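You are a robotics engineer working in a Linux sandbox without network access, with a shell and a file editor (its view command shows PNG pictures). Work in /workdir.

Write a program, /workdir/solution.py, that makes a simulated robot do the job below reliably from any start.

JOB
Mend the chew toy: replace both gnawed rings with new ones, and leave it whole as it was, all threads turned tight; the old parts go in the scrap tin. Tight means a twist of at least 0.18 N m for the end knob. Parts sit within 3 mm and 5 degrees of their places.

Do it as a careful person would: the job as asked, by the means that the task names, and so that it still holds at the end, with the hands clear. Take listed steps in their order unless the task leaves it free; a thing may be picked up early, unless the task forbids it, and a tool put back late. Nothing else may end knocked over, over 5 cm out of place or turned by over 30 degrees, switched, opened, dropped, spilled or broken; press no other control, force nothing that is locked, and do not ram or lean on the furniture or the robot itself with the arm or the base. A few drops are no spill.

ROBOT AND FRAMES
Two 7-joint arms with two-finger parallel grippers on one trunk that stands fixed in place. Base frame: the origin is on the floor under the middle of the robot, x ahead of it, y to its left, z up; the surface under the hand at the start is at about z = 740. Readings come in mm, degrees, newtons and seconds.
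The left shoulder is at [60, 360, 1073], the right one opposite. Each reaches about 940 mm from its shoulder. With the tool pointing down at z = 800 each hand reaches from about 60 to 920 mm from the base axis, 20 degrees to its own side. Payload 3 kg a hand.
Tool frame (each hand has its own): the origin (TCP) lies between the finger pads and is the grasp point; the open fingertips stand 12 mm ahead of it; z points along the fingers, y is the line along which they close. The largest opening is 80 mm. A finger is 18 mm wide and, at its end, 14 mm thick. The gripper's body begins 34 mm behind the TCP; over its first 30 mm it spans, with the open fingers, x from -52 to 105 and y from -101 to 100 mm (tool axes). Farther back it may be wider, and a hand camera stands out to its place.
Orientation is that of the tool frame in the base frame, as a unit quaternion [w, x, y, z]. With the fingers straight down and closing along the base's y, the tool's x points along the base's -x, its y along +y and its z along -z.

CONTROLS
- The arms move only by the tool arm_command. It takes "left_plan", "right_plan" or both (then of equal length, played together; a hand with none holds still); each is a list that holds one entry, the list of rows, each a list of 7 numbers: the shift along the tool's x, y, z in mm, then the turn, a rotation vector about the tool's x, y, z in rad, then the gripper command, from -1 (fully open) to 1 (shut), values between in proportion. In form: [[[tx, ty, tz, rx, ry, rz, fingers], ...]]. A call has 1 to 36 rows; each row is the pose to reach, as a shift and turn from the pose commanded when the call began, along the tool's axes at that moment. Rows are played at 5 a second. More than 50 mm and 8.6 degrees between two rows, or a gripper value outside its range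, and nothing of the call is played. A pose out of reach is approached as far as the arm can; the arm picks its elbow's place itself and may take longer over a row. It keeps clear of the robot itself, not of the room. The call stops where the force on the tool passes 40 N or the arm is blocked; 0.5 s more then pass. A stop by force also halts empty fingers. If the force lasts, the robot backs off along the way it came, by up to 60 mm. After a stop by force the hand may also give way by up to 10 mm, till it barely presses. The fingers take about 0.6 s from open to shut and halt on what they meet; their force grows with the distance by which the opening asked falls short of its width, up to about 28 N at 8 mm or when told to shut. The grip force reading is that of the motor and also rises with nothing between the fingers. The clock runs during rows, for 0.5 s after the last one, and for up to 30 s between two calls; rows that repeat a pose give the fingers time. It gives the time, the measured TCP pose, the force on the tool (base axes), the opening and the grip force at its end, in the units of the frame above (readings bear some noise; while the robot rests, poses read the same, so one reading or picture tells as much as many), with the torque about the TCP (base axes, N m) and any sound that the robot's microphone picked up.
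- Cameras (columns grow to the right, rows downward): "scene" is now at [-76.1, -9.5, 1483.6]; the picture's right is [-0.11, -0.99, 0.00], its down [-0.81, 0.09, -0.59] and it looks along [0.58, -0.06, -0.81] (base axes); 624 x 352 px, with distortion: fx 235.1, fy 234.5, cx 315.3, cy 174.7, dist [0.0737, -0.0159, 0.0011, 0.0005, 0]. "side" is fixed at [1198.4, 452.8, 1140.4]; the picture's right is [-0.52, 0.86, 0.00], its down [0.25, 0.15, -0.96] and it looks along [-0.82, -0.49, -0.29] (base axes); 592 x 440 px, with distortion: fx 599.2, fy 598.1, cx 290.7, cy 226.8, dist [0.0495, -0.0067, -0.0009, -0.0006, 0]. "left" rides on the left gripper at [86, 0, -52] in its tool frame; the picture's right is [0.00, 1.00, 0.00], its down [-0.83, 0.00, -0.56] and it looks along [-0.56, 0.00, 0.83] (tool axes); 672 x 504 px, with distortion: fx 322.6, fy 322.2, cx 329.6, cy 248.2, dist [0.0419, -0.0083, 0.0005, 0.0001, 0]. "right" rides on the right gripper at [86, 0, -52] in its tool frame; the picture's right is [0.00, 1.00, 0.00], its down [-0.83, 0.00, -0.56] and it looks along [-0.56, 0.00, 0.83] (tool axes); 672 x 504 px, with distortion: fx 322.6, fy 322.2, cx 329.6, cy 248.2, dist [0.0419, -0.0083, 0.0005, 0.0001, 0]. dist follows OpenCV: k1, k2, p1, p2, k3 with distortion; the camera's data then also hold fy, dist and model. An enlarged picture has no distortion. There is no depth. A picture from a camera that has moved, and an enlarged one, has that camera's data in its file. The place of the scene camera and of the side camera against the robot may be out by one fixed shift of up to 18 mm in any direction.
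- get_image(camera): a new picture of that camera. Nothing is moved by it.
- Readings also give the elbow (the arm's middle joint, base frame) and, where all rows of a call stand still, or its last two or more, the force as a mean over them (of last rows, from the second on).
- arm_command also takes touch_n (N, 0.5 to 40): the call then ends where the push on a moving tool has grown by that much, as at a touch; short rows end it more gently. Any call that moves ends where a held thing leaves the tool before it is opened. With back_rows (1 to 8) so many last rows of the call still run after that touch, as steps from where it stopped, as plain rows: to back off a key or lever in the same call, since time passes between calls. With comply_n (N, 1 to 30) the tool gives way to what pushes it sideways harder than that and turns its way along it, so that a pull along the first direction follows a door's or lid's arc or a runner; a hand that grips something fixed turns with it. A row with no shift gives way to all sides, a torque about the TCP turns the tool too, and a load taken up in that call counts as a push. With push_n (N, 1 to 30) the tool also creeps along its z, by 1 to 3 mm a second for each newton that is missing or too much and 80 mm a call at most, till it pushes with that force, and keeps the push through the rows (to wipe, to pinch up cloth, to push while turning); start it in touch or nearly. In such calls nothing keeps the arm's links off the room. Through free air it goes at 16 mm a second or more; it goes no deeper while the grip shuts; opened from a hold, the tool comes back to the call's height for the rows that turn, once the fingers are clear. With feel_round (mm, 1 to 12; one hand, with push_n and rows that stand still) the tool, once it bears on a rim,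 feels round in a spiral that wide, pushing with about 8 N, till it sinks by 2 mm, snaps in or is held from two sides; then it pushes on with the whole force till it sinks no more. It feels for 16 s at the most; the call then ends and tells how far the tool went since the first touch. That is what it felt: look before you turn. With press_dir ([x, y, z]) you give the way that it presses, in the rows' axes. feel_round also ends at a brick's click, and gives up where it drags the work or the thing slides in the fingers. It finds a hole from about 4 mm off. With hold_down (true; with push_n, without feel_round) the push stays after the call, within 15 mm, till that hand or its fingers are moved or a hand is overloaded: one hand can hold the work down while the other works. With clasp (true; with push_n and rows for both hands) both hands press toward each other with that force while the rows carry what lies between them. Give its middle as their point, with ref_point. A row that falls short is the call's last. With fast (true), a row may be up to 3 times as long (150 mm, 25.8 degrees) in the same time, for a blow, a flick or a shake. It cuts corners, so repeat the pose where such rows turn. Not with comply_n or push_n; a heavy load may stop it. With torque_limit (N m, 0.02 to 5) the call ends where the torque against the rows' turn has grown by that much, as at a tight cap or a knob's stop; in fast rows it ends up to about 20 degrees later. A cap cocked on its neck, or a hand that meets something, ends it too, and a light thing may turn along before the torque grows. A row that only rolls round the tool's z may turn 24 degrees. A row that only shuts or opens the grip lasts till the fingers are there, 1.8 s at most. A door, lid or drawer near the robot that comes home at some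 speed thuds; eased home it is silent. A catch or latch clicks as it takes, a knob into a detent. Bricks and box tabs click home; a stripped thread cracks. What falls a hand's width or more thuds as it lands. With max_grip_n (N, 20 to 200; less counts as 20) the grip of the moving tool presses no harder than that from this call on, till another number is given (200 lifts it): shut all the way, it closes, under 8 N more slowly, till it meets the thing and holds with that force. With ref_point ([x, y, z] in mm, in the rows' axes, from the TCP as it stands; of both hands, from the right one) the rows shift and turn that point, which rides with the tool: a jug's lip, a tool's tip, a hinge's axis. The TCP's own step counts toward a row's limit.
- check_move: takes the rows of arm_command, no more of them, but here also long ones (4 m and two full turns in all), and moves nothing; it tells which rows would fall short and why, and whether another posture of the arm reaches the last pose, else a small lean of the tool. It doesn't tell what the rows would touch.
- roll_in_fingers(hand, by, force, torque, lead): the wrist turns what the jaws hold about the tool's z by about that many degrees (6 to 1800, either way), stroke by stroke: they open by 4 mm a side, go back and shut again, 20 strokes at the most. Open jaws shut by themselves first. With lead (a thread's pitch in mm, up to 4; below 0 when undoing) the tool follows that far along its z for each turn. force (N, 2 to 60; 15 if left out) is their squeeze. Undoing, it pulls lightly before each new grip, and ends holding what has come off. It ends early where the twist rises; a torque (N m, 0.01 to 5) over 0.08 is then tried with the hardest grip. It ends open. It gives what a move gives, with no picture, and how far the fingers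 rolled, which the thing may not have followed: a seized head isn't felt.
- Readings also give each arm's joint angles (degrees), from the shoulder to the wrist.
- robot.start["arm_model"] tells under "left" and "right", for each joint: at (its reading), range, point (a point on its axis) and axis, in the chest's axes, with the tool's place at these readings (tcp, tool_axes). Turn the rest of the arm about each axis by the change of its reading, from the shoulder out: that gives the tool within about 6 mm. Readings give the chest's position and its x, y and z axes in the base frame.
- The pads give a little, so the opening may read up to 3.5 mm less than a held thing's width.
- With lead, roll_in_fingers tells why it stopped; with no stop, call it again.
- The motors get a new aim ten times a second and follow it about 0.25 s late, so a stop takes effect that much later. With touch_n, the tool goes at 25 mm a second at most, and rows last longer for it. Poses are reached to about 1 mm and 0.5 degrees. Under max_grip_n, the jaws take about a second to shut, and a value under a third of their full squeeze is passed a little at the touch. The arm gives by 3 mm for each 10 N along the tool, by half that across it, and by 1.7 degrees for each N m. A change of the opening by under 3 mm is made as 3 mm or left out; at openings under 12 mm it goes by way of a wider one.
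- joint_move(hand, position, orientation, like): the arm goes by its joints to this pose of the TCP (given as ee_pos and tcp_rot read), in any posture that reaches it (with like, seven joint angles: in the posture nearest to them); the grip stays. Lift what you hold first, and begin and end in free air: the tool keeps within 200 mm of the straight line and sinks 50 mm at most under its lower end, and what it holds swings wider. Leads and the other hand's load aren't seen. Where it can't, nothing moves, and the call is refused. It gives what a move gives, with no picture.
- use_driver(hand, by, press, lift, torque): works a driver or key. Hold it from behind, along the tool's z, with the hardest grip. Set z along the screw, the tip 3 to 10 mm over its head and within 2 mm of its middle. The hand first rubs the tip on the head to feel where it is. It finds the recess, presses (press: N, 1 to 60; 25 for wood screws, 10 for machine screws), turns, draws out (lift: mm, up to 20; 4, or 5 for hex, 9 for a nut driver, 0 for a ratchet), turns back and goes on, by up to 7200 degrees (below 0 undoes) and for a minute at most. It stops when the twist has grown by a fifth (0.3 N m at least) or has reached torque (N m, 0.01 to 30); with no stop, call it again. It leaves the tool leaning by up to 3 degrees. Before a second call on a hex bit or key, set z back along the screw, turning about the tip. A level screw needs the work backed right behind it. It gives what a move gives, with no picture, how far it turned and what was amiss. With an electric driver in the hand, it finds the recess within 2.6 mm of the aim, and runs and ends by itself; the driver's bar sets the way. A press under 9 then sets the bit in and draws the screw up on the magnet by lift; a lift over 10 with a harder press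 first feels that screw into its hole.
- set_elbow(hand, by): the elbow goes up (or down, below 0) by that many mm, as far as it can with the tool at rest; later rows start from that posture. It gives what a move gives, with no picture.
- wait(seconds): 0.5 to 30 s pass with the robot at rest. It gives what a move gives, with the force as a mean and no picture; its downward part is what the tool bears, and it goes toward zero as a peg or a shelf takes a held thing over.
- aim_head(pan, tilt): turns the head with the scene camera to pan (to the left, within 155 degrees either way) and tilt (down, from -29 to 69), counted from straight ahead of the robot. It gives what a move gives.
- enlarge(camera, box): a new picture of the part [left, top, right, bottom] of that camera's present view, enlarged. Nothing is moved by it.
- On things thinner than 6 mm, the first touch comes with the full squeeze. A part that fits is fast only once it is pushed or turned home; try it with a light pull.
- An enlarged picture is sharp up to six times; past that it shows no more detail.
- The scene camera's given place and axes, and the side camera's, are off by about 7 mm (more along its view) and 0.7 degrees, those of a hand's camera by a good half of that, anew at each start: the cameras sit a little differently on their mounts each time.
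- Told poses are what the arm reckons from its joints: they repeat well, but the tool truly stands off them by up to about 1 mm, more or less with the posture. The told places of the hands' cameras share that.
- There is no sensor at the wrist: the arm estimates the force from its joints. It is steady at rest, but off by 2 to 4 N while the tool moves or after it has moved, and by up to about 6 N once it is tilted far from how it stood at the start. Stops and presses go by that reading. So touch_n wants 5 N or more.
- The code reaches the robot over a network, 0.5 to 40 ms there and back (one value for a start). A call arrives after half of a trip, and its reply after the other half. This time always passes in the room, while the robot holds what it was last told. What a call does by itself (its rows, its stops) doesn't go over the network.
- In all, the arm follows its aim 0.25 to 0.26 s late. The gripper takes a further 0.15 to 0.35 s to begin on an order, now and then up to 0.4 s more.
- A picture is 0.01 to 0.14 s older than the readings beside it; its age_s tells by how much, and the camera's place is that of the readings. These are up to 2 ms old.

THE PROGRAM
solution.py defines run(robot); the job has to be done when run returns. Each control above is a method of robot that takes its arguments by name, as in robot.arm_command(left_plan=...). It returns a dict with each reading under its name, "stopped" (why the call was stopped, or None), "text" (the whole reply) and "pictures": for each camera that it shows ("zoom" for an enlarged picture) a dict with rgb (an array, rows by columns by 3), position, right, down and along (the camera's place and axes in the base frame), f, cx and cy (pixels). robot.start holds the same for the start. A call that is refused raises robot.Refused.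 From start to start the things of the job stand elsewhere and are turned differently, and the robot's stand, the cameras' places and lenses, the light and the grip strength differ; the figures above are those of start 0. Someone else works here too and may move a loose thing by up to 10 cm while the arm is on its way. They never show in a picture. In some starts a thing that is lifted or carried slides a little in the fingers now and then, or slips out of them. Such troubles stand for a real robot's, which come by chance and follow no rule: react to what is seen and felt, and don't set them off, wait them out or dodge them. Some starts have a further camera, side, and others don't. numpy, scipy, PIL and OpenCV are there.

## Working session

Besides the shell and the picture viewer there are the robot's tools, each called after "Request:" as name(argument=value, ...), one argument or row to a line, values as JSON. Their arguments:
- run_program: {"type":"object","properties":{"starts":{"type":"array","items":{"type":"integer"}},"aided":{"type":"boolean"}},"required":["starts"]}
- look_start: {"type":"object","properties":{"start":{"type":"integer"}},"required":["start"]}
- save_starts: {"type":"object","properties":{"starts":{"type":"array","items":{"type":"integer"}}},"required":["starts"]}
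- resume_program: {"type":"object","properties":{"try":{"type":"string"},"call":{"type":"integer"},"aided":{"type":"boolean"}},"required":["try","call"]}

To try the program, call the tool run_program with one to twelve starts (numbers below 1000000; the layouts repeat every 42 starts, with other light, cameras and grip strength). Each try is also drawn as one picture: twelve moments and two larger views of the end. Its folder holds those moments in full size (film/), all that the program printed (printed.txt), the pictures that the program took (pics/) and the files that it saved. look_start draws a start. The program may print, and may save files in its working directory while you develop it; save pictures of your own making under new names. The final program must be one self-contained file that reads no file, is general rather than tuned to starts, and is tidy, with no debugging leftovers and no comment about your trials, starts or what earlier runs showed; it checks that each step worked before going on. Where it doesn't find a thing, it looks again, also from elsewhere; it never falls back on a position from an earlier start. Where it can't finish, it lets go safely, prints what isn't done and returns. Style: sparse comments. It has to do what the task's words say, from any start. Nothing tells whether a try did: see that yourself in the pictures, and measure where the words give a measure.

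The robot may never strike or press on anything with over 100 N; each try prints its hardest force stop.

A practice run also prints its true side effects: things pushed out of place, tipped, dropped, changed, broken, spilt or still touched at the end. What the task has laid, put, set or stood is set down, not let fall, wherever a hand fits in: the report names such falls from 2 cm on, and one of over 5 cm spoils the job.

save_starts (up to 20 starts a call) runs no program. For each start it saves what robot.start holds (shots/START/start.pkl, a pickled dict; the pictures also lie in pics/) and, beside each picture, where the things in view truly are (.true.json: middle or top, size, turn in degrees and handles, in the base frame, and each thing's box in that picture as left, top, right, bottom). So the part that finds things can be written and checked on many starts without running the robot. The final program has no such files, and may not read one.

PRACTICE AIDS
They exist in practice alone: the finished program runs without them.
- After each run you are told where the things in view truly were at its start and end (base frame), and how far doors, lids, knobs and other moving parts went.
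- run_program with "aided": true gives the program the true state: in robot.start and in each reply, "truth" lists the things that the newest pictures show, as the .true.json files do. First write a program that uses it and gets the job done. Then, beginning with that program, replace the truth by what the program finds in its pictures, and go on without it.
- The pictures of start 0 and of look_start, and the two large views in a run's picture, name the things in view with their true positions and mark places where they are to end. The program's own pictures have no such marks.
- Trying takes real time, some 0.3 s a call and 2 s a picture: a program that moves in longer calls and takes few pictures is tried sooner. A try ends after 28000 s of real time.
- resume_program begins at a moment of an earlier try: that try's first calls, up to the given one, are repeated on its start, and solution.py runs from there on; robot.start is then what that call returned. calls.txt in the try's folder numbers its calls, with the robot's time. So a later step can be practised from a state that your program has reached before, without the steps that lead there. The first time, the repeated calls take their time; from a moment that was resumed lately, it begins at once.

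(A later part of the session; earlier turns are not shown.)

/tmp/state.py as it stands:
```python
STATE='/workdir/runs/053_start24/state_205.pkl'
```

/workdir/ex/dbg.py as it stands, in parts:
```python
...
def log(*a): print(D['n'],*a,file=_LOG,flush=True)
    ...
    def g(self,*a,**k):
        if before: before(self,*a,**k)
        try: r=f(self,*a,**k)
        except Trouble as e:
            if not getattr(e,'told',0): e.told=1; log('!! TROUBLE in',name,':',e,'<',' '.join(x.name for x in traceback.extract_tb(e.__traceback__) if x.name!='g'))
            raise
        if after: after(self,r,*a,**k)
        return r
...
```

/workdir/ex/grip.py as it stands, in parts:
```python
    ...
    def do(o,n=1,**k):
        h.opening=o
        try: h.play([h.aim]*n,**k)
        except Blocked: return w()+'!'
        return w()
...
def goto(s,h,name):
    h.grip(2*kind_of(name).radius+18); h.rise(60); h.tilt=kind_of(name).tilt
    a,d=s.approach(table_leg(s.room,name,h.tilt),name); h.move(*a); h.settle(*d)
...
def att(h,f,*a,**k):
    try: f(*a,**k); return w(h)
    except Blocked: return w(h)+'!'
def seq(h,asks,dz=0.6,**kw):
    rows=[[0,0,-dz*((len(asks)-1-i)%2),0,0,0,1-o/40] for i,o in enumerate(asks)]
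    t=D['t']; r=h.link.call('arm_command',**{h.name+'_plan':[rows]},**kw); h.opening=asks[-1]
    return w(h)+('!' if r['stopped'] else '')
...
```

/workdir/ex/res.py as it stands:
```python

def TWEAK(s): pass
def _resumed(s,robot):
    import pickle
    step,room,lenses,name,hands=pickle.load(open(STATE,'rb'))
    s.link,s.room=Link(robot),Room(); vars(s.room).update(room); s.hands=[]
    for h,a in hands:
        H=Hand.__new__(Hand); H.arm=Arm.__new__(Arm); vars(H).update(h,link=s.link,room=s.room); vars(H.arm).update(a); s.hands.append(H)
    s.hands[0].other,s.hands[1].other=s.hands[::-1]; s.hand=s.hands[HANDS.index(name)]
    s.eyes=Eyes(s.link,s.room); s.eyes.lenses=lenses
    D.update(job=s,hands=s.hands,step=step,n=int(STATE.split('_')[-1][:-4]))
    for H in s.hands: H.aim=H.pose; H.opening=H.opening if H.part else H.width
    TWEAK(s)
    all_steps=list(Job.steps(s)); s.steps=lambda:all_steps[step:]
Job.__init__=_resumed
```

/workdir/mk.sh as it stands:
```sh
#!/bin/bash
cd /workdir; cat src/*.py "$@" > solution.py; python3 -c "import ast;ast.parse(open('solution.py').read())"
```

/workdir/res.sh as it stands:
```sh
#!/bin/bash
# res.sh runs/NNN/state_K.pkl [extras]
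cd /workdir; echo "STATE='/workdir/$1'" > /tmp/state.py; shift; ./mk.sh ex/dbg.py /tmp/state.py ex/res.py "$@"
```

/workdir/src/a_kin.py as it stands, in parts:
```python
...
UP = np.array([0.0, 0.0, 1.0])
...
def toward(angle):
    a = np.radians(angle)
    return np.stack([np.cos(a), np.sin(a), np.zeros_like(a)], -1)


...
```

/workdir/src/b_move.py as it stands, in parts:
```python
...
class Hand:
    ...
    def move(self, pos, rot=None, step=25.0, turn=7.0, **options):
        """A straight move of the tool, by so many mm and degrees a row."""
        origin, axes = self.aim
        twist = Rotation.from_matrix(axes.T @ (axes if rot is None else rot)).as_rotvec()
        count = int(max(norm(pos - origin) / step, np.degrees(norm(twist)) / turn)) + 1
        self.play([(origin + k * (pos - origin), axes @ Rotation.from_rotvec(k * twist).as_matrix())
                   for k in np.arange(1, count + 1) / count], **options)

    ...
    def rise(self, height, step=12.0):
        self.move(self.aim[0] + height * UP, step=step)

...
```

```bash
cd /workdir && grep '[>]\|roll' runs/074_start24/log.txt | cut -c1-250
```

```text
260 > 4 [7] 49.1/37.0>47.4/30!>47.3/30.1 [11] 50.9/10.9>49.1/35!>47.3/30.7 [8] 51.1/6.3!>51.1/6 [8] 50.4/0.0!>50.8/8 [11] 51.0/9.1>50.8/8 [10] 51.1/3.7!>49.4/40!>47.2/29.2 [8] 50.9/5.9!>50.9/6
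302 > 6 [13] 47.0/29.0!>50.5/7>50.6/7.3 [12] 51.5/8.1>50.9/6 [13] 50.9/8.5>50.5/7 [13] 51.4/8.1>50.8/6>50.9/6.0 [13] 50.9/9.6>50.5/7 [13] 51.4/8.1>50.9/5 [12] 51.0/8.9>50.5/7
344 > 8 [21] 51.1/11.0>47.0/28!>50.8/5.3 [18] 47.0/28.8!>50.2/10>50.5/7.4 [20] 51.5/8.4>50.9/5 [21] 50.9/3.3!>47.0/29!>50.3/0.0 [18] 51.5/8.3>50.8/6 [17] 50.3/16.3>50.4/0!>50.5/6.7 [18] 51.4/7.9>50.8/6
386 > 10 [23] 51.5/11.4>50.5/8 [22] 51.2/10.8>50.4/8 [23] 51.5/8.4>50.9/5>50.8/5.4 [23] 51.1/11.3>46.9/28! [22] 51.4/11.2>50.4/8 [23] 51.0/10.6>46.9/28!>50.2/3.0 [22] 50.9/5.5!>50.0/9!
397 !  # roll_in_fingers | it has come off its thread and is still held | ['fingers rolled: -210.0', 'strokes: 2', 'stopped: it has come off its thread and is still held']
397 > roll 39.0/17
398 > 25.9/36
```

```bash
cd /workdir && cat > ex/tmp.py <<'E'

def TEST(s,h,do):
    h.rise(60); out=[]
    for o in np.arange(49,52.1,0.15):
        do(80,1); a=do(72,1); do(o,2); b=h.width; do(80,1); do(o,2); out.append(f'{o:.2f}:{b}/{h.width}')
    log('>',a,*out)
    goto(s,h,'spacer')
    for o in np.arange(49,51.5,0.3):
        out=[]
        for k in range(7):
            do(80,1); do(72,1); out.append(do(o,6))
        log('>',round(o,2),*out)
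    do(72,1)
E
./res.sh runs/053_start24/state_205.pkl ex/grip.py ex/tmp.py
```

```text
(no output)
```

Request:
resume_program(
  try="053_start24",
  call=211,
)

```text
start 24: the program ran to its end; ended at 704 s after 308 calls; force stops 0; side effects: none; picture: runs/075_start24/film.png
truly, at the start (base frame, mm): chew toy axle middle [662.0, 37.0, 797.0], turned 153.0 degrees; nub ring middle [662.0, 37.0, 777.0], turned 153.0 degrees; new treat ring middle [844.0, -26.0, 747.0], turned -142.0 degrees; spacer ring middle [662.0, 37.0, 805.0], turned 153.0 degrees; new treat ring middle [561.0, -21.0, 747.0], turned -75.0 degrees; nub ring middle [662.0, 37.0, 833.0], turned 153.0 degrees; end knob middle [662.0, 37.0, 855.0], turned 153.0 degrees; gnawed ring middle [662.0, 37.0, 791.0], turned 153.0 degrees; gnawed ring middle [662.0, 37.0, 819.0], turned 153.0 degrees; scrap top [354.0, 16.0, 744.0], turned -180.0 degrees; leaflet middle [499.0, -240.0, 873.0], turned 176.0 degrees; scrap tin middle [354.0, 16.0, 751.0], turned -180.0 degrees
truly, at the end (base frame, mm): chew toy axle middle [664.0, 38.0, 797.0], turned 170.0 degrees; nub ring middle [665.0, 37.0, 777.0], turned 170.0 degrees; new treat ring middle [844.0, -26.0, 747.0], turned -142.0 degrees; spacer ring middle [632.0, 151.0, 747.0], turned 109.0 degrees; new treat ring middle [561.0, -21.0, 747.0], turned -75.0 degrees; nub ring middle [744.0, 110.0, 747.0], turned -160.0 degrees; end knob middle [534.0, 99.0, 755.0], turned 76.0 degrees; gnawed ring middle [354.0, -13.0, 751.0], turned -140.0 degrees; gnawed ring middle [353.0, 46.0, 751.0], turned 129.0 degrees; scrap top [354.0, 16.0, 744.0], turned -180.0 degrees; scrap tin middle [354.0, 16.0, 751.0],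 turned -180.0 degrees; leaflet middle [499.0, -240.0, 873.0], turned 176.0 degrees
The chew toy is mended.
```

```bash
cd /workdir && grep '[>]' runs/075_start24/log.txt | cut -c1-450
```

```text
311 > 72.0/0.1 49.00:49.0/49.0 49.15:49.0/49.0 49.30:49.0/49.0 49.45:49.0/49.0 49.60:50.0/50.0 49.75:50.0/50.0 49.90:50.0/50.0 50.05:50.0/50.0 50.20:50.0/50.0 50.35:50.0/50.0 50.50:50.0/50.0 50.65:51.0/51.0 50.80:51.0/51.0 50.95:51.0/51.0 51.10:51.0/51.0 51.25:51.0/51.0 51.40:51.0/51.0 51.55:52.0/52.0 51.70:52.0/52.0 51.85:52.0/52.0 52.00:52.0/52.0
344 > 49.0 50.4/11.4 50.5/10.8 50.2/12.3 50.4/10.6 50.5/10.0 50.3/10.6 50.2/11.2
365 > 49.3 50.3/8.8 49.1/2.4! 47.0/32.4! 47.0/32.9! 47.0/32.1! 50.2/11.4 50.2/11.3
386 > 49.6 47.2/31.1! 49.8/4.1! 47.0/31.4! 47.0/31.2! 49.7/2.2! 47.8/33.3! 50.8/7.6!
407 > 49.9 47.2/30.0! 47.0/31.1! 47.8/32.7! 50.8/8.3 48.0/33.3! 51.1/7.1 47.3/31.3!
428 > 50.2 47.3/29.7! 50.9/8.1 47.3/29.7! 50.9/7.0 47.3/29.9! 47.3/30.1! 47.3/30.3!
449 > 50.5 51.4/5.6 51.4/6.2 51.4/5.9 51.4/6.2 51.4/6.0 51.4/5.9 51.4/5.3
470 > 50.8 51.2/7.0 50.8/8.2! 51.2/6.7 51.2/7.0 51.1/7.0 51.0/7.4 51.0/7.2
491 > 51.1 51.2/7.2! 47.6/26.7! 51.7/4.4 51.7/4.3 51.7/4.8 51.7/4.1 51.7/4.2
512 > 51.4 47.8/26.6! 47.8/27.1! 47.8/26.0! 47.8/26.8! 47.8/26.8! 47.8/26.5! 51.2/1.0!
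```

```bash
cd /workdir && cat > ex/tmp.py <<'E'

def TEST(s,h,do):
    h.rise(60)
    goto(s,h,'spacer'); p,R=h.aim; y=R[:,1]; f=toward(h.heading)
    def series(name,g,q):
        out=[]
        for o in (49.6,49.9,50.2,51.4)*2:
            do(80,1); do(72,1); h.move(q); out.append(g(o))
        log('>',name,*out)
    side=[1]
    def slide(o):
        h.opening=o; r=att(h,h.play,[(p+side[0]*y*1.2*k,R) for k in range(1,8)]); side[0]*=-1; return r
    series('slide',slide,p)
    for dz in (7,10): series(f'up{dz}',lambda o:do(o,6),p+dz*UP)
    series('max20',lambda o:do(o,6,max_grip_n=20),p)
    def ramp(o): return seq(h,list(np.linspace(56,o,22))+[o]*4,max_grip_n=200)
    series('ramp',ramp,p)
    do(72,1)
E
./res.sh runs/053_start24/state_205.pkl ex/grip.py ex/tmp.py
```

```text
(no output)
```

Request:
resume_program(
  try="053_start24",
  call=211,
)

```text
start 24: the program ran to its end; ended at 556 s after 173 calls; force stops 0; side effects: none; picture: runs/076_start24/film.png
truly, at the start (base frame, mm): chew toy axle middle [662.0, 37.0, 797.0], turned 153.0 degrees; nub ring middle [662.0, 37.0, 777.0], turned 153.0 degrees; new treat ring middle [844.0, -26.0, 747.0], turned -142.0 degrees; spacer ring middle [662.0, 37.0, 805.0], turned 153.0 degrees; new treat ring middle [561.0, -21.0, 747.0], turned -75.0 degrees; nub ring middle [662.0, 37.0, 833.0], turned 153.0 degrees; end knob middle [662.0, 37.0, 855.0], turned 153.0 degrees; gnawed ring middle [662.0, 37.0, 791.0], turned 153.0 degrees; gnawed ring middle [662.0, 37.0, 819.0], turned 153.0 degrees; scrap top [354.0, 16.0, 744.0], turned -180.0 degrees; leaflet middle [499.0, -240.0, 873.0], turned 176.0 degrees; scrap tin middle [354.0, 16.0, 751.0], turned -180.0 degrees
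truly, at the end (base frame, mm): chew toy axle middle [664.0, 38.0, 797.0], turned 170.0 degrees; nub ring middle [665.0, 37.0, 777.0], turned 170.0 degrees; new treat ring middle [844.0, -26.0, 747.0], turned -142.0 degrees; spacer ring middle [632.0, 153.0, 747.0], turned 105.0 degrees; new treat ring middle [561.0, -21.0, 747.0], turned -75.0 degrees; nub ring middle [744.0, 110.0, 747.0], turned -160.0 degrees; end knob middle [534.0, 99.0, 755.0], turned 76.0 degrees; gnawed ring middle [354.0, -13.0, 751.0], turned -140.0 degrees; gnawed ring middle [353.0, 46.0, 751.0], turned 129.0 degrees; scrap top [354.0, 16.0, 744.0], turned -180.0 degrees; scrap tin middle [354.0, 16.0, 751.0], turned -180.0 degrees; leaflet middle [499.0, -240.0, 873.0], turned 176.0 degrees
The chew toy is mended.
```

```bash
cd /workdir && grep '[>]' runs/076_start24/log.txt | cut -c1-450
```

```text
249 > slide 47.2/32! 50.5/7 51.1/4 51.7/3 50.3/8 47.0/29! 51.1/4 51.6/3
281 > up7 50.2/7.5 46.8/28.2! 50.9/4.5 51.5/2.5! 50.2/7.4 50.4/7.7 51.0/4.8 51.5/1.7
313 > up10 46.4/28.0! 46.4/27.6! 50.9/4.1 51.4/2.0! 50.2/6.3 50.2/6.4 50.9/4.6 51.4/1.8!
345 > max20 46.9/31.7! 46.9/29.0! 50.8/6.6 50.8/7.0 47.2/32.9! 50.5/7.5 50.8/6.2 51.7/2.2
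377 > ramp 50.9/6 51.0/5 51.1/5 53.0/0 50.6/7 50.5/7 50.8/6 52.8/0
```

```bash
cd /workdir && ls && wc -l src/*.py && cat mk.sh res.sh && cat ex/grip.py && cat ex/tmp.py && cat ex/dbg.py
```

```text
an.sh
data.py
dr.sh
edit.py
ex
last.sh
m.py
mk.sh
mont.py
off.py
pics
res.sh
runs
shots
solution.py
src
src_v1
src_v2
start0
summ.py
t.py
t2.py
t_a.py
t_cal.py
t_close.py
t_col.py
t_l2.py
t_lie.py
t_show.py
t_survey.py
t_thread.py
t_w.py
v
  216 src/a_kin.py
  459 src/b_move.py
   99 src/c_view.py
  191 src/d_find.py
  208 src/e_eyes.py
  517 src/f_job.py
 1690 total
#!/bin/bash
cd /workdir; cat src/*.py "$@" > solution.py; python3 -c "import ast;ast.parse(open('solution.py').read())"
#!/bin/bash
# res.sh runs/NNN/state_K.pkl [extras]
cd /workdir; echo "STATE='/workdir/$1'" > /tmp/state.py; shift; ./mk.sh ex/dbg.py /tmp/state.py ex/res.py "$@"

def TWEAK(s):
    h=s.hand=min(s.hands,key=lambda h:h.pose[0][2])
    def w(): return f"{h.width}/{h.reading('gripper_force')}"
    def do(o,n=1,**k):
        h.opening=o
        try: h.play([h.aim]*n,**k)
        except Blocked: return w()+'!'
        return w()
    TEST(s,h,do)
    Job.steps=lambda s:[]; Job.withdraw=lambda s:0
def goto(s,h,name):
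    h.grip(2*kind_of(name).radius+18); h.rise(60); h.tilt=kind_of(name).tilt
    a,d=s.approach(table_leg(s.room,name,h.tilt),name); h.move(*a); h.settle(*d)
def oval(s,h):
    v=s.eyes.look(h); c=h.underside('treat')+13*UP; k=np.arange(-28,28,0.1); out=[]
    side=h.pose[1][:,1]; fwd=toward(h.heading)
    for d in (side,fwd,side):
        p=np.nanmean([v.sample(c+np.outer(k,d)+o*np.cross(UP,d),v.shades) for o in (-2,-1,0,1,2)],0); g=np.nan_to_num(ndimage.gaussian_filter1d(norm(np.gradient(p,axis=0)),4))
        a,b=k[k<-17][g[k<-17].argmax()],k[k>17][g[k>17].argmax()]; c=c+(a+b)/2*d; out.append(round(b-a,1))
    return out[1:]
def w(h): return f"{h.width}/{h.reading('gripper_force'):.0f}"
def att(h,f,*a,**k):
    try: f(*a,**k); return w(h)
    except Blocked: return w(h)+'!'
def seq(h,asks,dz=0.6,**kw):
    rows=[[0,0,-dz*((len(asks)-1-i)%2),0,0,0,1-o/40] for i,o in enumerate(asks)]
    t=D['t']; r=h.link.call('arm_command',**{h.name+'_plan':[rows]},**kw); h.opening=asks[-1]
    return w(h)+('!' if r['stopped'] else '')
import warnings; warnings.simplefilter('ignore')
def trial(s,h,do,pre,asks,n,dz=0.6,kw={}):
    w0=oval(s,h)[1]; out=[]
    if w0<34.6: return False
    for k in range(n):
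        if pre: do(w0-0.7+pre,1)
        seq(h,[w0-0.7-a for a in asks],dz,**kw); F=float(h.reading('gripper_force')); out.append(round(F)); do(64,1)
        if F<3 or F>17 or k==n-1:
            w1=oval(s,h)[1]
            if w1<w0-1.4: break
    log('>',kw,pre,asks[:3],w0,'->',w1,'after',k+1,'F',min(out[:-1],default=0),max(out[:-1],default=0),'last',out[-1])
    return True

def TEST(s,h,do):
    h.rise(60)
    goto(s,h,'spacer'); p,R=h.aim; y=R[:,1]; f=toward(h.heading)
    def series(name,g,q):
        out=[]
        for o in (49.6,49.9,50.2,51.4)*2:
            do(80,1); do(72,1); h.move(q); out.append(g(o))
        log('>',name,*out)
    side=[1]
    def slide(o):
        h.opening=o; r=att(h,h.play,[(p+side[0]*y*1.2*k,R) for k in range(1,8)]); side[0]*=-1; return r
    series('slide',slide,p)
    for dz in (7,10): series(f'up{dz}',lambda o:do(o,6),p+dz*UP)
    series('max20',lambda o:do(o,6,max_grip_n=20),p)
    def ramp(o): return seq(h,list(np.linspace(56,o,22))+[o]*4,max_grip_n=200)
    series('ramp',ramp,p)
    do(72,1)


import os, json, time, traceback
np.set_printoptions(precision=1, suppress=True, linewidth=220)
_LOG=open('log.txt','w') if 'runs' in os.getcwd() else None
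START=int(os.getcwd().split('start')[-1]) if _LOG else -1
D=dict(n=0,truth=[],looks=[],t=0)
def log(*a): print(D['n'],*a,file=_LOG,flush=True)
def hook(cls,name,after=None,before=None):
    f=getattr(cls,name)
    def g(self,*a,**k):
        if before: before(self,*a,**k)
        try: r=f(self,*a,**k)
        except Trouble as e:
            if not getattr(e,'told',0): e.told=1; log('!! TROUBLE in',name,':',e,'<',' '.join(x.name for x in traceback.extract_tb(e.__traceback__) if x.name!='g'))
            raise
        if after: after(self,r,*a,**k)
        return r
    setattr(cls,name,g)
def _called(self,r,control,**k):
    D['n']+=1; D['t']=r.get('clock',D['t'])
    if r.get('truth'):
        was,D['truth']=D['truth'],[t for t in r['truth'] if 'centre' in t]
        inside={x.name for x in traceback.extract_stack()}
        for t in D['truth']:
            for u in was:
                if t['name']==u['name'] and not t['name'].endswith(('ring','knob','shirt','scrap')) and norm(np.subtract(t['centre'],u['centre']))>(2.5 if 'axle' in t['name'] else 0) and not('axle' in t['name'] and inside&{'make_tight','knob_lifts_off','stroke','seize_knob'}) and sum(x['name']==t['name'] for x in was+D['truth'])==2:
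                    log('!  moved',t['name'],u['centre'],t['centre'],control,[x.name for x in traceback.extract_stack() if x.name!='g'][-6:-2])
            if t['name']=='leaflet' and control!='get_image':
                rm=Room(); rm.leaflet=at(t['centre']+96.5*toward(t['yaw']-90),t['yaw']+180)
                for h in D['hands']:
                    (b,rad),_=h.balls(h.joints[None]); g=rm.leaflet_gap(b[0])-rad
                    if g.min()<12 and 'stroke' not in inside: log('!  near leaflet',h.name,round(g.min(),1),'ball',g.argmin(),'link',h.arm.link[g.argmin()])
        for h in D.get('hands',()):
            old=D.get(h.name); D[h.name]=None
            if h.part and h.holding:
                p,R=h.pose; t=min(D['truth'],key=lambda t:norm(t['centre']-p)+1000*(h.part.split()[0] not in t['name']))
                now=np.append((t['centre']-p)@spin(UP,h.heading),t.get('tilt',0)); D[h.name]=now
                if old is not None and (norm((now-old)[:3])>2.6 or abs(now-old)[3]>3 and 'gnawed' not in h.part): log('!  slide',h.part,control,old,now)
    extra=[l for l in r['text'].split('\n') if not l.startswith(('clock','left_','right_','chest','head','left joints','right joints','taken','stops so far','hardest press','stopped in')) and 'times; it' not in l]
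    if (extra or r['stopped']) and not any(x.name=='knob_gap' for x in traceback.extract_stack()): log('!  #',control,'|',r['stopped'],'|',extra)
    if control=='joint_move':
        d=np.abs(np.array(r[k['hand']+'_joint angles'])-k['like']).max()
        if d>12: log('!  posture off by',round(d),np.array(k['like']),r[k['hand']+'_joint angles'])
hook(Link,'call',_called)
_jm=Hand.joint_move
def _joint_move(s,q):
    try: _jm(s,q)
    except Blocked:
        Q=np.linspace(s.joints,q,6); log('!  blocked',s.name,s.joints,q,s.other.joints,s.clearance(Q),s.arm.forward(Q)[0][:,2]); raise
Hand.joint_move=_joint_move
def _save(s,step):
    import pickle
    if _LOG: pickle.dump((D.setdefault('step',0),vars(s.room),s.eyes.lenses,s.hand.name,[({k:v for k,v in vars(h).items() if k not in('link','room','arm','other')},vars(h.arm)) for h in s.hands]),open(f"state_{D['n']}.pkl",'wb'))
    D['step']+=1
hook(Job,'persist',None,_save)
hook(Job,'__init__',lambda s,r,robot:D.update(hands=s.hands,job=s))
def _looked(self,v,hand,*a):
    p,R=hand.pose; who=[x.name for x in traceback.extract_stack() if x.name not in('g','_looked','<lambda>','<genexpr>')]
    D['looks'].append(dict(n=D['n'],label=who[-1],up=who[-2],hand=hand.name,pos=p.tolist(),rot=R.tolist(),width=hand.width,lens=np.median(self.lenses[hand.name] or [np.zeros(6)],0).tolist(),part=hand.part,stack=list(self.room.stack),spots={k:v.tolist() for k,v in self.room.spots.items()},scrapped={k:v.tolist() for k,v in self.room.scrapped.items()},leaflet=np.ravel(self.room.leaflet).tolist(),lost=D.get('lost'),truth=[{k:t[k] for k in ('name','centre','yaw','tilt') if k in t} for t in D['truth']]))
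    if _LOG: json.dump(D['looks'],open('looks.json','w'))
hook(Eyes,'look',_looked)
def tr(*names): return ' | '.join(f"{t['name'][:6]} {[int(v) for v in t['centre']]} y{int(t['yaw'])} t{t['tilt']}" for t in D['truth'] if any(n in t['name'] for n in names))
def true_of(name): return tr({'toy':'axle'}.get(name,name.split()[0]))
_find=find
def find(view,shape,places,step,count=1):
    S=_find(view,shape,places,step,count); D['scores']=' '.join(f'{s.score:.2f}' for s in S); return S
hook(Eyes,'note',lambda s,r,view,name,mid,reach:log('   note' if r else '!  note',name,r,D['scores'],s.room.place_of(name) if r else '',true_of(name)))
hook(Eyes,'sights',lambda s,r,view,name,mid,reach,count=1:reach>300 and log('   sights',name,[(f'{x.score:.2f}',x.place.round().tolist()) for x in r]))
hook(Eyes,'find_leaflet',lambda s,r,h:log('   leaflet',D['scores'],s.room.leaflet))
def _surveyed(s,r,h):
    log('   survey',s.room.spots,s.room.tin,len(s.room.bare))
    if _LOG: np.save('bare.npy',s.room.bare)
hook(Eyes,'survey',_surveyed)
_fl=find_lie
def find_lie(views,name,centres):
    t=time.process_time(); r=_fl(views,name,centres)
    log('!  lie',name,len(views),round(r.score,2),r.centre,r.score and (round(np.degrees(np.arccos(r.axis[2]))),round(bearing(r.axis))),true_of(name),f'{time.process_time()-t:.1f}s'); return r
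hook(Hand,'lower',lambda s,r,d,step:log('      lowered',r,s.pose[0]-D['p0'],s.pose[0]-s.aim[0]),lambda s,*a,**k:D.update(p0=s.pose[0]))
hook(Job,'set_right',lambda s,r,n,l:log('!  righted',s.hand.name,s.hand.tilt,round(s.hand.sag,1),s.hand.pose[1][:,2].round(2).tolist(),true_of(n)))
hook(Hand,'check_load',None,lambda s:s.part and not s.holding and log('!  slack',s.width,s.reading('gripper_force')))
hook(Eyes,'vacant',lambda s,r,h,xy:log('   vacant' if r else '!  vacant',r,xy))
hook(Eyes,'ring_offset',lambda s,r,h:log('   held',r,D['scores'],h.underside(h.part),true_of(h.part)))
hook(Eyes,'new_in_tin',lambda s,r,v,n:log('   in tin' if r else '!  in tin',r,D['scores'],s.room.scrapped,tr('gnawed')))
hook(Eyes,'tops_axle',lambda s,r,h,n:log('   tops' if r else '!  tops',n,r,D['scores'],tr('axle'),true_of(n)))
hook(Eyes,'knob_clings',lambda s,r,h:log('!  clings' if r else '   clings',r))
hook(Job,'knob_gap',lambda s,r:log('   gap' if abs(r)<1.2 else '!  gap',round(r,1),tr('axle','knob')))
hook(Eyes,'spacer_height',lambda s,r,h:log('   band',round(r,1),h.pose[0],tr('axle','knob')))
hook(Hand,'twist',lambda s,r,angle,pitch=0:pitch and abs(angle)!=4 and log('      twist',round(angle,1),'T',s.link.state[s.name+'_ft_torque'][2],'F',s.reading('contact_force'),'p',s.pose[0],'aim',s.aim[0]))
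hook(Job,'close_on',lambda s,r,n:(n!='knob' or D['n']<25) and log('      grip',s.hand.name,n,s.hand.width,s.hand.reading('gripper_force')))
hook(Job,'approach',lambda s,r,*a,**k:log('      at',s.hand.name,s.hand.pose[0],'heading',round(s.hand.heading),'clear',s.hand.clearance(s.hand.joints[None],a[0].skip)))
_cw=carry_way
def carry_way(a,b,turn,bend,height,count):
    D['way']=(turn,bend,height,count); D['poses']=_cw(a,b,turn,bend,height,count); return D['poses']
def _carried(s,r,leg,limit):
    if not r: return log('!  no carry',s.part,round(limit))
    q,w=s.trace(D['q0'][None],D['poses'][0][None],D['poses'][1][None],('table',)); e=np.abs(q[0]-s.joints).max()
    log('!  carried' if e>20 else '      carried',np.array(D['way']),'hazard',s.room.hazard(D['poses'][0]).sum().round(1),'strain',w,'off',round(e),s.joints)
hook(Hand,'carry',_carried,lambda s,*a:D.update(q0=s.joints))
hook(Eyes,'adjust_leaflet',lambda s,r,v:log('   adjusted',s.room.leaflet,round(s.leaflet_score,2),[at(t['centre']+96.5*toward(t['yaw']-90),wrap(t['yaw']+180)) for t in D['truth'] if t['name']=='leaflet']))
hook(Job,'recover',None,lambda s,n:D.update(lost=n))
hook(Job,'bring',None,lambda s,n,g:log('== bring',n,g,'t',D['t']))
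for _n in ('survey','screw_down','make_tight','recover','back_off','withdraw'):
    hook(Job,_n,None,lambda s,*a,_n=_n:log('==',_n,*a,'t',D['t'],s.hand.pose[0],s.hand.width))
```

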